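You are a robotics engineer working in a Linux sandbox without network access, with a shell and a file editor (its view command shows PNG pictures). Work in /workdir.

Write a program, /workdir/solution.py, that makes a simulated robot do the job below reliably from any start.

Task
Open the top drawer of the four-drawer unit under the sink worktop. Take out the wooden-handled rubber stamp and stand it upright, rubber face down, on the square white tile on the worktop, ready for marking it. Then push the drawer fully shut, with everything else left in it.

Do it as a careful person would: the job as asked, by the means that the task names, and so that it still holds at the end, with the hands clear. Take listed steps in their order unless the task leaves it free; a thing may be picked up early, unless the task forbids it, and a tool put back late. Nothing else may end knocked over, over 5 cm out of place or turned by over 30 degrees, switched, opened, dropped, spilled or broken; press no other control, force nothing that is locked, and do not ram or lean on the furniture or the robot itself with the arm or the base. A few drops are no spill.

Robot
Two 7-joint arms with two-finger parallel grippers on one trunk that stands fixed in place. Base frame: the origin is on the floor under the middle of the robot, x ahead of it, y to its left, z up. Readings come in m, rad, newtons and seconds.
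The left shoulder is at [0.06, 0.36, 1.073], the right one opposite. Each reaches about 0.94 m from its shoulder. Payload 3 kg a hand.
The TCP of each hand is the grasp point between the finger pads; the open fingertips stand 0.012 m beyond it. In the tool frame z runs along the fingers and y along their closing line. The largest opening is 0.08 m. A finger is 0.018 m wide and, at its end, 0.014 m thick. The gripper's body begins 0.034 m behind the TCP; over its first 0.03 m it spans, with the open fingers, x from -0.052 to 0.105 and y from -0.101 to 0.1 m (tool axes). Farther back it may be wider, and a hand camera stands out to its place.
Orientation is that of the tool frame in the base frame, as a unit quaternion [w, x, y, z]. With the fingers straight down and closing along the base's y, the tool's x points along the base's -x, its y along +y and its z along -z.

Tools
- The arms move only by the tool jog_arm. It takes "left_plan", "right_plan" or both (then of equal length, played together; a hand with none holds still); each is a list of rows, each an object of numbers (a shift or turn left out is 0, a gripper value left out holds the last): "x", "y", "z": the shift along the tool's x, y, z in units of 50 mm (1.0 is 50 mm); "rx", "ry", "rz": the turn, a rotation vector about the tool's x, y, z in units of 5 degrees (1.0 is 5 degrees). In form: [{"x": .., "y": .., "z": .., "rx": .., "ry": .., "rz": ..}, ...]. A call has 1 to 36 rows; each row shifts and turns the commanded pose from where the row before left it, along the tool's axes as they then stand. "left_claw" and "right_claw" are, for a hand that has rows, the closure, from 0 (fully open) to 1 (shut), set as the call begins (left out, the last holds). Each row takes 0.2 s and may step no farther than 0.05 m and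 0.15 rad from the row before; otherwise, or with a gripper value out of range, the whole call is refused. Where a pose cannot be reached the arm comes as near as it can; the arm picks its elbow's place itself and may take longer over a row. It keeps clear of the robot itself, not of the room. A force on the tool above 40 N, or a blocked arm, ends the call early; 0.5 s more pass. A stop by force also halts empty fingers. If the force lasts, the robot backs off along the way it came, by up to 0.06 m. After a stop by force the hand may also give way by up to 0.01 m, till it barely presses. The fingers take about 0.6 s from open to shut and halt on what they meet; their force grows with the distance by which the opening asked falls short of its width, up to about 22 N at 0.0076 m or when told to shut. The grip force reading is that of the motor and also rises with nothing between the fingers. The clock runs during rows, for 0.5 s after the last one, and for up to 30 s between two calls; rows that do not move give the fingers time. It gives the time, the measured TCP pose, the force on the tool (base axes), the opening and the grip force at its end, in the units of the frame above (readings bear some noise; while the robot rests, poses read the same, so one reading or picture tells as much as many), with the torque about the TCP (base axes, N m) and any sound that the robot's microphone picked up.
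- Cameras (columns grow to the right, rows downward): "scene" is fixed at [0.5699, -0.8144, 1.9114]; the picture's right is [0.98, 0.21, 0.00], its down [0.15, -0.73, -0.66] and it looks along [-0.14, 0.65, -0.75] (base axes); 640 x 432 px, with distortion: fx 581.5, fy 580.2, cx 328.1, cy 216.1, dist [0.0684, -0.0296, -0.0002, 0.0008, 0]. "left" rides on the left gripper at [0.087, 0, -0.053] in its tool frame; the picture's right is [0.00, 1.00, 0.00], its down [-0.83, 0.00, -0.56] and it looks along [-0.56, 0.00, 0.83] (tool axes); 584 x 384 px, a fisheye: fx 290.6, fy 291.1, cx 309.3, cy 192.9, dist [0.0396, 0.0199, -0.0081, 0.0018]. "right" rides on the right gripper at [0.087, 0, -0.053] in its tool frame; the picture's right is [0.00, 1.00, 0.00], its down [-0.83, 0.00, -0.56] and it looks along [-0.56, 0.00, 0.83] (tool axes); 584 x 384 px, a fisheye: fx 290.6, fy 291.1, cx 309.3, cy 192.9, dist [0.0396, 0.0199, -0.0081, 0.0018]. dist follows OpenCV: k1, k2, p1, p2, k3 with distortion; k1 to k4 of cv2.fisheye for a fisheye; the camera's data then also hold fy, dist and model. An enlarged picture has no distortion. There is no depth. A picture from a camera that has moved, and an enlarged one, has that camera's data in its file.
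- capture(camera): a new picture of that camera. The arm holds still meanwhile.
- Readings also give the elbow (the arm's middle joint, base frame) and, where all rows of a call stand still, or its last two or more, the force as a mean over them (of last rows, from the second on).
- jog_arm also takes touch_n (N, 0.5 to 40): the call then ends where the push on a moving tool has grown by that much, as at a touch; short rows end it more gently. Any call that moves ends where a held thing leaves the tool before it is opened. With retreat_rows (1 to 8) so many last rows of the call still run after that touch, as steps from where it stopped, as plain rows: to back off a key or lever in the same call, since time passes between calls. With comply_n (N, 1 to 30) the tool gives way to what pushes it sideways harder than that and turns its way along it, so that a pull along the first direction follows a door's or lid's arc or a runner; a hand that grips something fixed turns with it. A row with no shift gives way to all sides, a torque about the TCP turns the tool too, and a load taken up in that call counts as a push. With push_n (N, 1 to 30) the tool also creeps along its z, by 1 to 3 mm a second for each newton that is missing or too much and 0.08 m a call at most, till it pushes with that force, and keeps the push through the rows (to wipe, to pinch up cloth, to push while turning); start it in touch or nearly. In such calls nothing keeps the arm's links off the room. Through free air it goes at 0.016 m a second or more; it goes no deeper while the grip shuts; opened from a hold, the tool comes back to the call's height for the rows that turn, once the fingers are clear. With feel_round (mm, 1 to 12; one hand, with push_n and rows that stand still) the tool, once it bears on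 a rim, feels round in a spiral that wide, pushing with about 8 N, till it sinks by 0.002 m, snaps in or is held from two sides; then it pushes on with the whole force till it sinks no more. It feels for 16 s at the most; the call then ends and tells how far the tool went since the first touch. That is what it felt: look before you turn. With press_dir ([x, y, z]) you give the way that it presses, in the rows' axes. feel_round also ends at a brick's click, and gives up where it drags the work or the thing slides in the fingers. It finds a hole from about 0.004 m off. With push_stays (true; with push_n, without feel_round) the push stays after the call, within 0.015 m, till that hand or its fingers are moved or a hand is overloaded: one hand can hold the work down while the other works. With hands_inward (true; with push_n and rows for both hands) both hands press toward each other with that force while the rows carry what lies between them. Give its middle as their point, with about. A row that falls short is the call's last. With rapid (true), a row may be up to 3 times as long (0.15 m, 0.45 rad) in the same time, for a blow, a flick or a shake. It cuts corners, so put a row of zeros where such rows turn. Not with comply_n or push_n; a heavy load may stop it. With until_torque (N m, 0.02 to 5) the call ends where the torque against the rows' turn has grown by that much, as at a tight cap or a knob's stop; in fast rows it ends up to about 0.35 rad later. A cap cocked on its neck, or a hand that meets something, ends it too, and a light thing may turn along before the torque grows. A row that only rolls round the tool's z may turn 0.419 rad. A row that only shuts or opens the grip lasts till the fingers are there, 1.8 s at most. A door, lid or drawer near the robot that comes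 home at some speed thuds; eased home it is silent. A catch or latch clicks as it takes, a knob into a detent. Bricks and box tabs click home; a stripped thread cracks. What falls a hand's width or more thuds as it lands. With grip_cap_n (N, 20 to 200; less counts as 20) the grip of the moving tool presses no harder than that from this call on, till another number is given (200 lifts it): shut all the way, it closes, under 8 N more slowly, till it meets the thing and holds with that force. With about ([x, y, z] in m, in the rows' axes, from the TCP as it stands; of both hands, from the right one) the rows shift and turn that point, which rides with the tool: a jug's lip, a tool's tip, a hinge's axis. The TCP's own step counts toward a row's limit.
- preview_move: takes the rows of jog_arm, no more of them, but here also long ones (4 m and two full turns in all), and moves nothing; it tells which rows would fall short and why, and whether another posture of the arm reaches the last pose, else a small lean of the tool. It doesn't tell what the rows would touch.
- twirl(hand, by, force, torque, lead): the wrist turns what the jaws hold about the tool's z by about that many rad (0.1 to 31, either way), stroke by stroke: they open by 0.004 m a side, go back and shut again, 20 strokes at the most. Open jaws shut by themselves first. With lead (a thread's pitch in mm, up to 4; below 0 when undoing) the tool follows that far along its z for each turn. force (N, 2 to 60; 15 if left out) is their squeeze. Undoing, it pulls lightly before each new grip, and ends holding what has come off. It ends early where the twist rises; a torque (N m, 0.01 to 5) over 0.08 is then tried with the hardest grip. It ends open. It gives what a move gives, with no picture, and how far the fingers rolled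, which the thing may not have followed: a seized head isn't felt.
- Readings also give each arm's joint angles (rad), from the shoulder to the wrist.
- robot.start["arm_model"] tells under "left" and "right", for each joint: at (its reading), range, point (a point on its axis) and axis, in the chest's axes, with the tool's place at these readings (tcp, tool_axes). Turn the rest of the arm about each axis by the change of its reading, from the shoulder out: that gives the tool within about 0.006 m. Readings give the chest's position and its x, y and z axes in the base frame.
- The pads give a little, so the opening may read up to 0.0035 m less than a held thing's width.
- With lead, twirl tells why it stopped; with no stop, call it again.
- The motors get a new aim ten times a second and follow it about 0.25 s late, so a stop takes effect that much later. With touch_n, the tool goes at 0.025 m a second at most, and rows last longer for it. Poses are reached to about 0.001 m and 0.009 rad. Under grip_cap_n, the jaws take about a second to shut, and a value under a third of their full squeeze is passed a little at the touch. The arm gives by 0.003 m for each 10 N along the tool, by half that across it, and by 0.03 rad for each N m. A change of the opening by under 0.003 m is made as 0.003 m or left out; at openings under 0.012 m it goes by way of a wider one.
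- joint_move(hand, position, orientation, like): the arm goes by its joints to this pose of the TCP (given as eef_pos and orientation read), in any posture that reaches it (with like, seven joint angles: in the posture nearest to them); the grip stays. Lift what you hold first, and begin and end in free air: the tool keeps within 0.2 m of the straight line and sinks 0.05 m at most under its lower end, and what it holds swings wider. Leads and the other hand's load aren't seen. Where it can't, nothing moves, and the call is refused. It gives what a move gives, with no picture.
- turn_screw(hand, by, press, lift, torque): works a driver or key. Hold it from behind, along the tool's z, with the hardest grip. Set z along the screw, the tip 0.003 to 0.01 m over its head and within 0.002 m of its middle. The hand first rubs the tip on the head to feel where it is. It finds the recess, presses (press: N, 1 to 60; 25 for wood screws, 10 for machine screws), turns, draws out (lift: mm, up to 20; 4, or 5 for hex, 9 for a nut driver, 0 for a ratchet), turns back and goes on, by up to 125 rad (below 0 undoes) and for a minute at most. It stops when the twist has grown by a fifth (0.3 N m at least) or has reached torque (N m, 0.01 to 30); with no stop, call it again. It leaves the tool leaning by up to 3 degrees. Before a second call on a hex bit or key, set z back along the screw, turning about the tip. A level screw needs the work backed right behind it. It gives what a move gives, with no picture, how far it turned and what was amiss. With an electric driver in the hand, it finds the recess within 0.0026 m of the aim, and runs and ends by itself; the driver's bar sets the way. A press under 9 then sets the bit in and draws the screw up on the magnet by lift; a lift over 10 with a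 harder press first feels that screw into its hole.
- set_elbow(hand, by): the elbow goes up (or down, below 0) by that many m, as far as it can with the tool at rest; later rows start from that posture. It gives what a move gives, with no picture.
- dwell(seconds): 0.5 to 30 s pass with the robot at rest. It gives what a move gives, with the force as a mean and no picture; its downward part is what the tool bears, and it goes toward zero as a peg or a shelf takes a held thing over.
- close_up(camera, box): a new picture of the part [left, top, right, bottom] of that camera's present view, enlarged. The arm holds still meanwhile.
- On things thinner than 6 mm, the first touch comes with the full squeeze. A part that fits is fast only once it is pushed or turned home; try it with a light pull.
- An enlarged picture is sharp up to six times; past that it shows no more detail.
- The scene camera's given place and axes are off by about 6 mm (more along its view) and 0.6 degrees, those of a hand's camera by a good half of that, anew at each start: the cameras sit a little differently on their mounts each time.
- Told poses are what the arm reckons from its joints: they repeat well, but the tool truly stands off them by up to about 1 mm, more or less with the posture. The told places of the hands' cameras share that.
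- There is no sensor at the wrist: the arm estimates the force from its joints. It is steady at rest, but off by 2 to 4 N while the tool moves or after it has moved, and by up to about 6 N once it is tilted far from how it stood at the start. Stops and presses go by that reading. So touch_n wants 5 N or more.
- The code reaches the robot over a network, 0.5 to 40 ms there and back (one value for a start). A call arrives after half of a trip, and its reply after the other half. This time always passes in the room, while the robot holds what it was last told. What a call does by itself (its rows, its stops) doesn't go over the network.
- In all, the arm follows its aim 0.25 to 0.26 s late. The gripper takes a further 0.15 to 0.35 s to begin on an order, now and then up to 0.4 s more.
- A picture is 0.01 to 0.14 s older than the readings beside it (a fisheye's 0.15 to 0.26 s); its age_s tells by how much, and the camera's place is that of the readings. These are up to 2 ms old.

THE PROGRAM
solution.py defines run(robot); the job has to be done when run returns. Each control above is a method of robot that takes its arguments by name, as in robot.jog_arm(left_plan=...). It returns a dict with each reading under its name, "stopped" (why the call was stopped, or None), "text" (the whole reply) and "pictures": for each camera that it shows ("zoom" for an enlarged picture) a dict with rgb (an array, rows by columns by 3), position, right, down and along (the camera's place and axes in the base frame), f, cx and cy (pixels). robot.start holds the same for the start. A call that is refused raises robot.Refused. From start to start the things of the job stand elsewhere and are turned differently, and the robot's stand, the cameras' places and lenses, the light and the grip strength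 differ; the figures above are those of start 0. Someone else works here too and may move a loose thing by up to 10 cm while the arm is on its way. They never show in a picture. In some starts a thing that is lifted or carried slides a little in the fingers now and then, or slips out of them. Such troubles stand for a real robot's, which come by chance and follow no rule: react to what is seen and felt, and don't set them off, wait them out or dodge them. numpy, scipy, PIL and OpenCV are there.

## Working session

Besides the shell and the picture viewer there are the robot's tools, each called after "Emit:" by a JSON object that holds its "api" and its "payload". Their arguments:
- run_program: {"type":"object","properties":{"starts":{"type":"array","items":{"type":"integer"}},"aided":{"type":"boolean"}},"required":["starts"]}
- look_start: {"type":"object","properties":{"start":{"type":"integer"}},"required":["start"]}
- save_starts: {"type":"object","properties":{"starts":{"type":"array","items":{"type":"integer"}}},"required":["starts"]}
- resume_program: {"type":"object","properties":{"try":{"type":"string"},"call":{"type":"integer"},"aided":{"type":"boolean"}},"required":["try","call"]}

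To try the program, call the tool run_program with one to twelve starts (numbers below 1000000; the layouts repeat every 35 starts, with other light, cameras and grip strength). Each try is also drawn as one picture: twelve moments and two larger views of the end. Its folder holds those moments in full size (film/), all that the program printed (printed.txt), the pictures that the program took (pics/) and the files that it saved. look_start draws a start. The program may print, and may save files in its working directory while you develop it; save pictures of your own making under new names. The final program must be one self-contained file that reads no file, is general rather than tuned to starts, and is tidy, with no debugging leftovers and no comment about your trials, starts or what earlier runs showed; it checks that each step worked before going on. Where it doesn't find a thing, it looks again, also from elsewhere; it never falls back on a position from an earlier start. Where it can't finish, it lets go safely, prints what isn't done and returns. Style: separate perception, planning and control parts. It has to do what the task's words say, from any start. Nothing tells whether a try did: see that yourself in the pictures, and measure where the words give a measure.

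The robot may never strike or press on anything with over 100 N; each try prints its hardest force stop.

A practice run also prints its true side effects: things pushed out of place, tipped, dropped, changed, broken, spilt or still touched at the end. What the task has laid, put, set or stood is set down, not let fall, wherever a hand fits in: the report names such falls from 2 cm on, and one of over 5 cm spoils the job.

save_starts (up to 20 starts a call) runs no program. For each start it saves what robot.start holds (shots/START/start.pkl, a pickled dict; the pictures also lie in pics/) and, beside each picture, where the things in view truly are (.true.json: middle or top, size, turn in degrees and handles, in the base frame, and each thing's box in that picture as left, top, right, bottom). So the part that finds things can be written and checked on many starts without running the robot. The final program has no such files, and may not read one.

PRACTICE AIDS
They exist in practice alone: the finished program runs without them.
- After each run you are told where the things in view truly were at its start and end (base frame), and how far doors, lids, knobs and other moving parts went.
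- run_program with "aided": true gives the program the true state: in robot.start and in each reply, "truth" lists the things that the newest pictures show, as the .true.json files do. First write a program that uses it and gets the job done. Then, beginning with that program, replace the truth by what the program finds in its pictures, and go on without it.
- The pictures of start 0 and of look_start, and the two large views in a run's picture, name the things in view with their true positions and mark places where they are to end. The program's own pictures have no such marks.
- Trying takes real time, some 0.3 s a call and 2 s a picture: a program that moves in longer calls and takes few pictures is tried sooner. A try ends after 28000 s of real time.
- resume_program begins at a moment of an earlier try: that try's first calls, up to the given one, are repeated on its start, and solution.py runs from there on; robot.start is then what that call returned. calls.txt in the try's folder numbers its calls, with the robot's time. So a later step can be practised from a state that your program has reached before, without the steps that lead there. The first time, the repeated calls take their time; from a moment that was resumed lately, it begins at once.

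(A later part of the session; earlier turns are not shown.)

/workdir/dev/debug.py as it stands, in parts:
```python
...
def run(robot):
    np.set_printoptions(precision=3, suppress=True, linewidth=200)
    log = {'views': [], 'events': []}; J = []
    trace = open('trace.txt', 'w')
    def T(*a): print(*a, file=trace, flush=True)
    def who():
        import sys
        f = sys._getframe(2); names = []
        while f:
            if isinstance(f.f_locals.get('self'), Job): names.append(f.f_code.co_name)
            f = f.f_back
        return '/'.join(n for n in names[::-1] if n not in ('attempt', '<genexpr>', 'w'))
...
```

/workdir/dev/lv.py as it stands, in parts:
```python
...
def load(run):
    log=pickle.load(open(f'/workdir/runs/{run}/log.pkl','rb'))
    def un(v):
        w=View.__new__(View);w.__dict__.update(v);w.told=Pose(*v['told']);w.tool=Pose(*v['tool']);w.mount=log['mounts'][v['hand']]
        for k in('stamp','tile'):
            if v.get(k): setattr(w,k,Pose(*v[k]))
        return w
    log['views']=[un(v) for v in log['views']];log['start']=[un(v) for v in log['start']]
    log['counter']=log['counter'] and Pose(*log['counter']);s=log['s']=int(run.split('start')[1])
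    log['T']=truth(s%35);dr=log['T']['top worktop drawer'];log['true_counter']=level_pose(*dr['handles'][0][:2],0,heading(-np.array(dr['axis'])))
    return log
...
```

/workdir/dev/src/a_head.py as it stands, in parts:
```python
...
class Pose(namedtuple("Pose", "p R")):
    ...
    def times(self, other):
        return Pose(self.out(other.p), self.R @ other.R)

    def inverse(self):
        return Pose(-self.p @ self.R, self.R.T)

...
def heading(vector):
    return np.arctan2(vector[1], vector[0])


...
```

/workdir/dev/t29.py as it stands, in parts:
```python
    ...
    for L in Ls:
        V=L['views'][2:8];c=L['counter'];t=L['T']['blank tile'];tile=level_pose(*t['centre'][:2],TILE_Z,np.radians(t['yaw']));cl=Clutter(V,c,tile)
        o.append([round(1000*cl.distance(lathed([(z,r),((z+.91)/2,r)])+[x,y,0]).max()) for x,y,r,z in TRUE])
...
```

View /tmp/m.png

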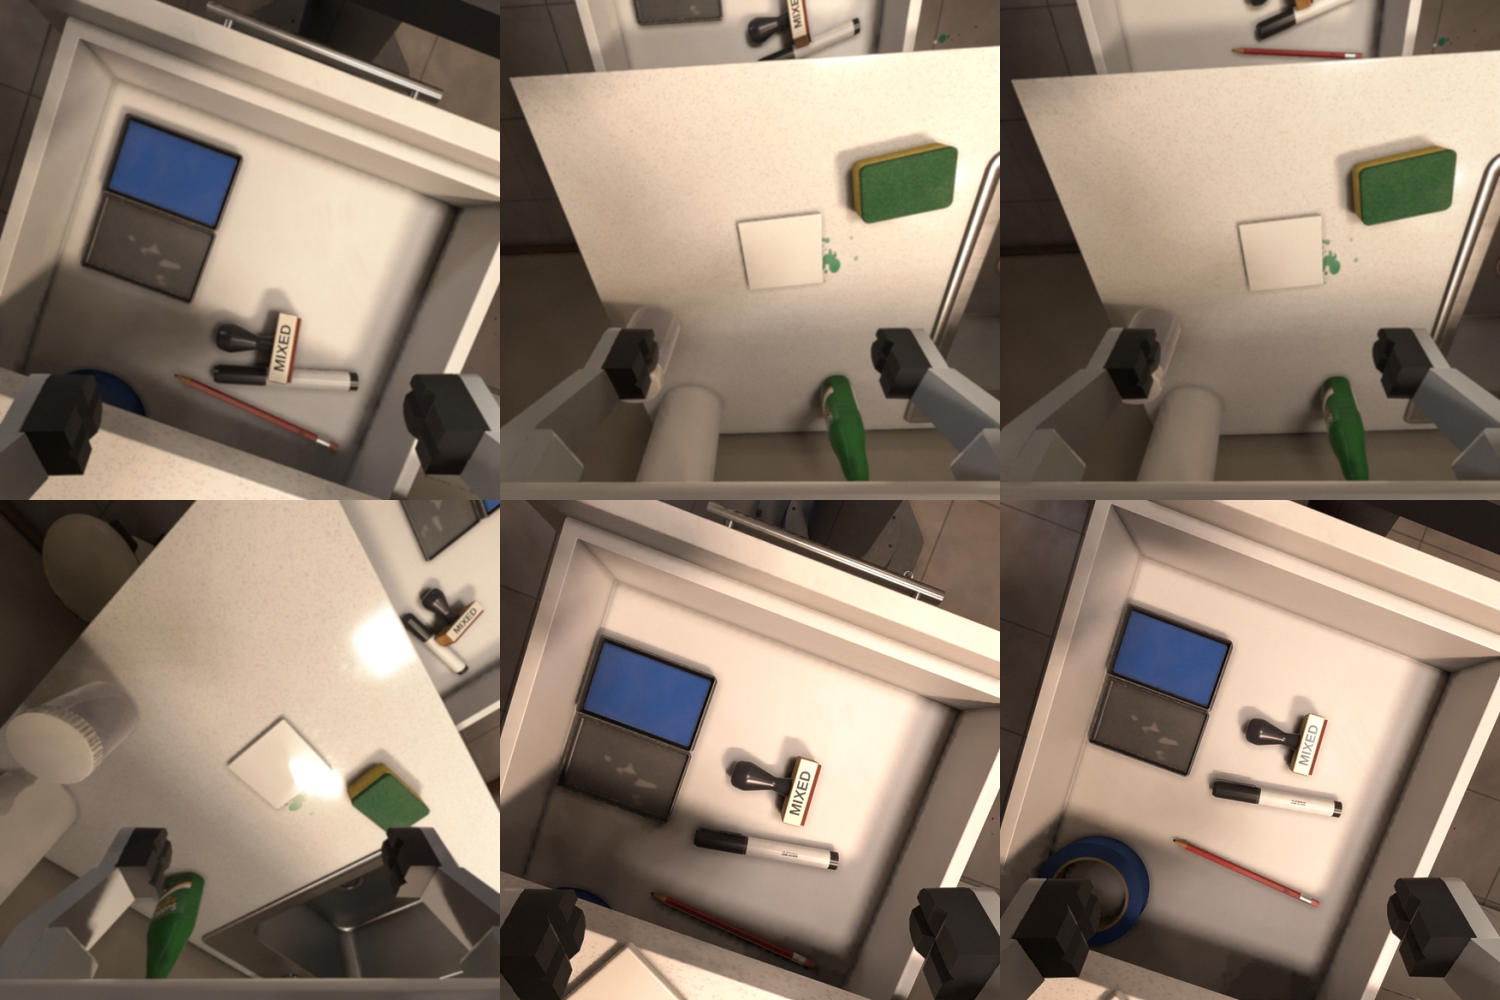

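```bash
cd /workdir/dev
cat > t34.py <<'E'
from lv import *
R=[]
for p in sorted(glob.glob('/workdir/runs/01[457]_*/log.pkl')):
    run=p.split('/')[-2];L=load(run);c=L['counter'];e=L['true_counter'].inverse().times(c)
    tr=open(p.replace('log.pkl','trace.txt')).read()
    rd=[float(x) for x in re.findall(r'find_opening (-?[\d.]+)',tr)]
    # displacement of the hand when closing on the shut bar, last press position
    click=re.findall(r'slide \[ *(-?[\d.]+) ',tr)
    t=L['T']['blank tile']['centre'];m=re.search(r'find_tile .* base \[(.*?), (.*?)\]',tr);te=(np.array([float(m[1]),float(m[2]),0])-[*t[:2],0])@c.R
    R.append([1000*e.p[0],1000*e.p[1],np.degrees(heading(e.R[:,0])),1000*rd[0],1000*(e.p[0]-rd[0]),1000*float(click[-1]),*(1000*te[:2])])
R=np.array(R);print('ex ey yaw read barerr press tileX tileY');print(R.mean(0).round(2),R.std(0).round(2),np.abs(R-R.mean(0)).max(0).round(1),sep='\n')
E
python3 t34.py; grep -h "take_handle" ../runs/017_start2[1-7]/trace.txt | grep -B1 g0.01 | tr -s ' ' | sed 's/.*take_handle//' | cut -c1-70 | head -40 | paste - - 
```

```text
ex ey yaw read barerr press tileX tileY
[ -1.52   1.8   -0.01   0.75  -2.27 -24.    -0.6    0.46]
[ 1.07  1.54  0.17  1.04  0.53 79.7   1.2   1.28]
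[  3.4   4.1   0.4   2.9   1.1 318.    2.9   3.3]
 [-0.002 -0.045 0.806] g0.0384 F [ 2.7 0.4 -0.7] 	 [-0.003 -0.044 0.805] g0.0119 F [ 3.2 0.1 -0.2] 
--	 [-0.091 -0.046 0.808] g0.0377 F [ 1.7 -0.9 -2.1] 
 [-0.091 -0.046 0.809] g0.0119 F [ 3.8 -1.3 0.9] 	 [-0.304 -0.045 0.807] g0.0377 F [1. 0.9 0.1] 
 [-0.302 -0.045 0.809] g0.0119 F [3.3 0.3 3.7] 	--
 [-0.095 -0.046 0.805] g0.0377 F [ 1.4 -0. -1.7] 	 [-0.095 -0.046 0.805] g0.0119 F [ 1.4 0.2 -0.2] 
 [-0.003 0.001 0.804] g0.0383 F [-0.8 -0.1 1.3] 	 [-0.003 0. 0.805] g0.0119 F [-0.3 -0.2 3.5] 
--	 [-0.093 -0.001 0.807] g0.0378 F [-0.9 1.4 0.6] 
 [-0.093 -0. 0.807] g0.0119 F [-1.9 0.4 0.5] 	 [-0.3 0. 0.807] g0.0378 F [-1.6 0.2 2.5] 
 [-0.301 0. 0.807] g0.0119 F [-3.8 0.7 1.9] 	--
 [-0.09 -0. 0.805] g0.0378 F [-0.6 -1.1 2.5] 	 [-0.09 -0. 0.805] g0.0119 F [-0.9 -0.8 3.7] 
 [-0.003 -0.001 0.805] g0.0381 F [ 1. -0.9 0.6] 	 [-0.003 0. 0.805] g0.0117 F [-0.7 -1.3 0.2] 
--	 [-0.093 -0.001 0.808] g0.0378 F [ 0.5 -0.6 0.3] 
 [-0.094 -0.001 0.806] g0.0117 F [-1.1 0. 0.5] 	 [-0.301 -0. 0.806] g0.0384 F [ 0.9 -0.3 -0.1] 
 [-0.301 -0. 0.807] g0.0117 F [1.6 0.6 1.8] 	--
 [-0.093 0.001 0.804] g0.0378 F [ 0.9 -1. -0.6] 	 [-0.093 0.001 0.805] g0.0117 F [ 2. -1.2 2.7] 
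 [-0.003 0.045 0.805] g0.0381 F [0.8 1.9 0.5] 	 [-0.003 0.045 0.805] g0.0119 F [1.3 1.9 0. ] 
--	 [-0.092 0.045 0.807] g0.0378 F [ 0.2 0.7 -1.2] 
 [-0.091 0.045 0.809] g0.0119 F [2.8 0.9 2.7] 	 [-0.305 0.045 0.807] g0.0378 F [-0.2 0.5 -0.8] 
 [-0.303 0.045 0.809] g0.0119 F [-0.7 0.2 -0.9] stopped in row 1 (righ	 [-0.28 0.045 0.807] g0.0381 F [ 0.2 1.2 -0.5] 
 [-0.279 0.045 0.808] g0.0119 F [3.2 0.4 5.3] 	--
```

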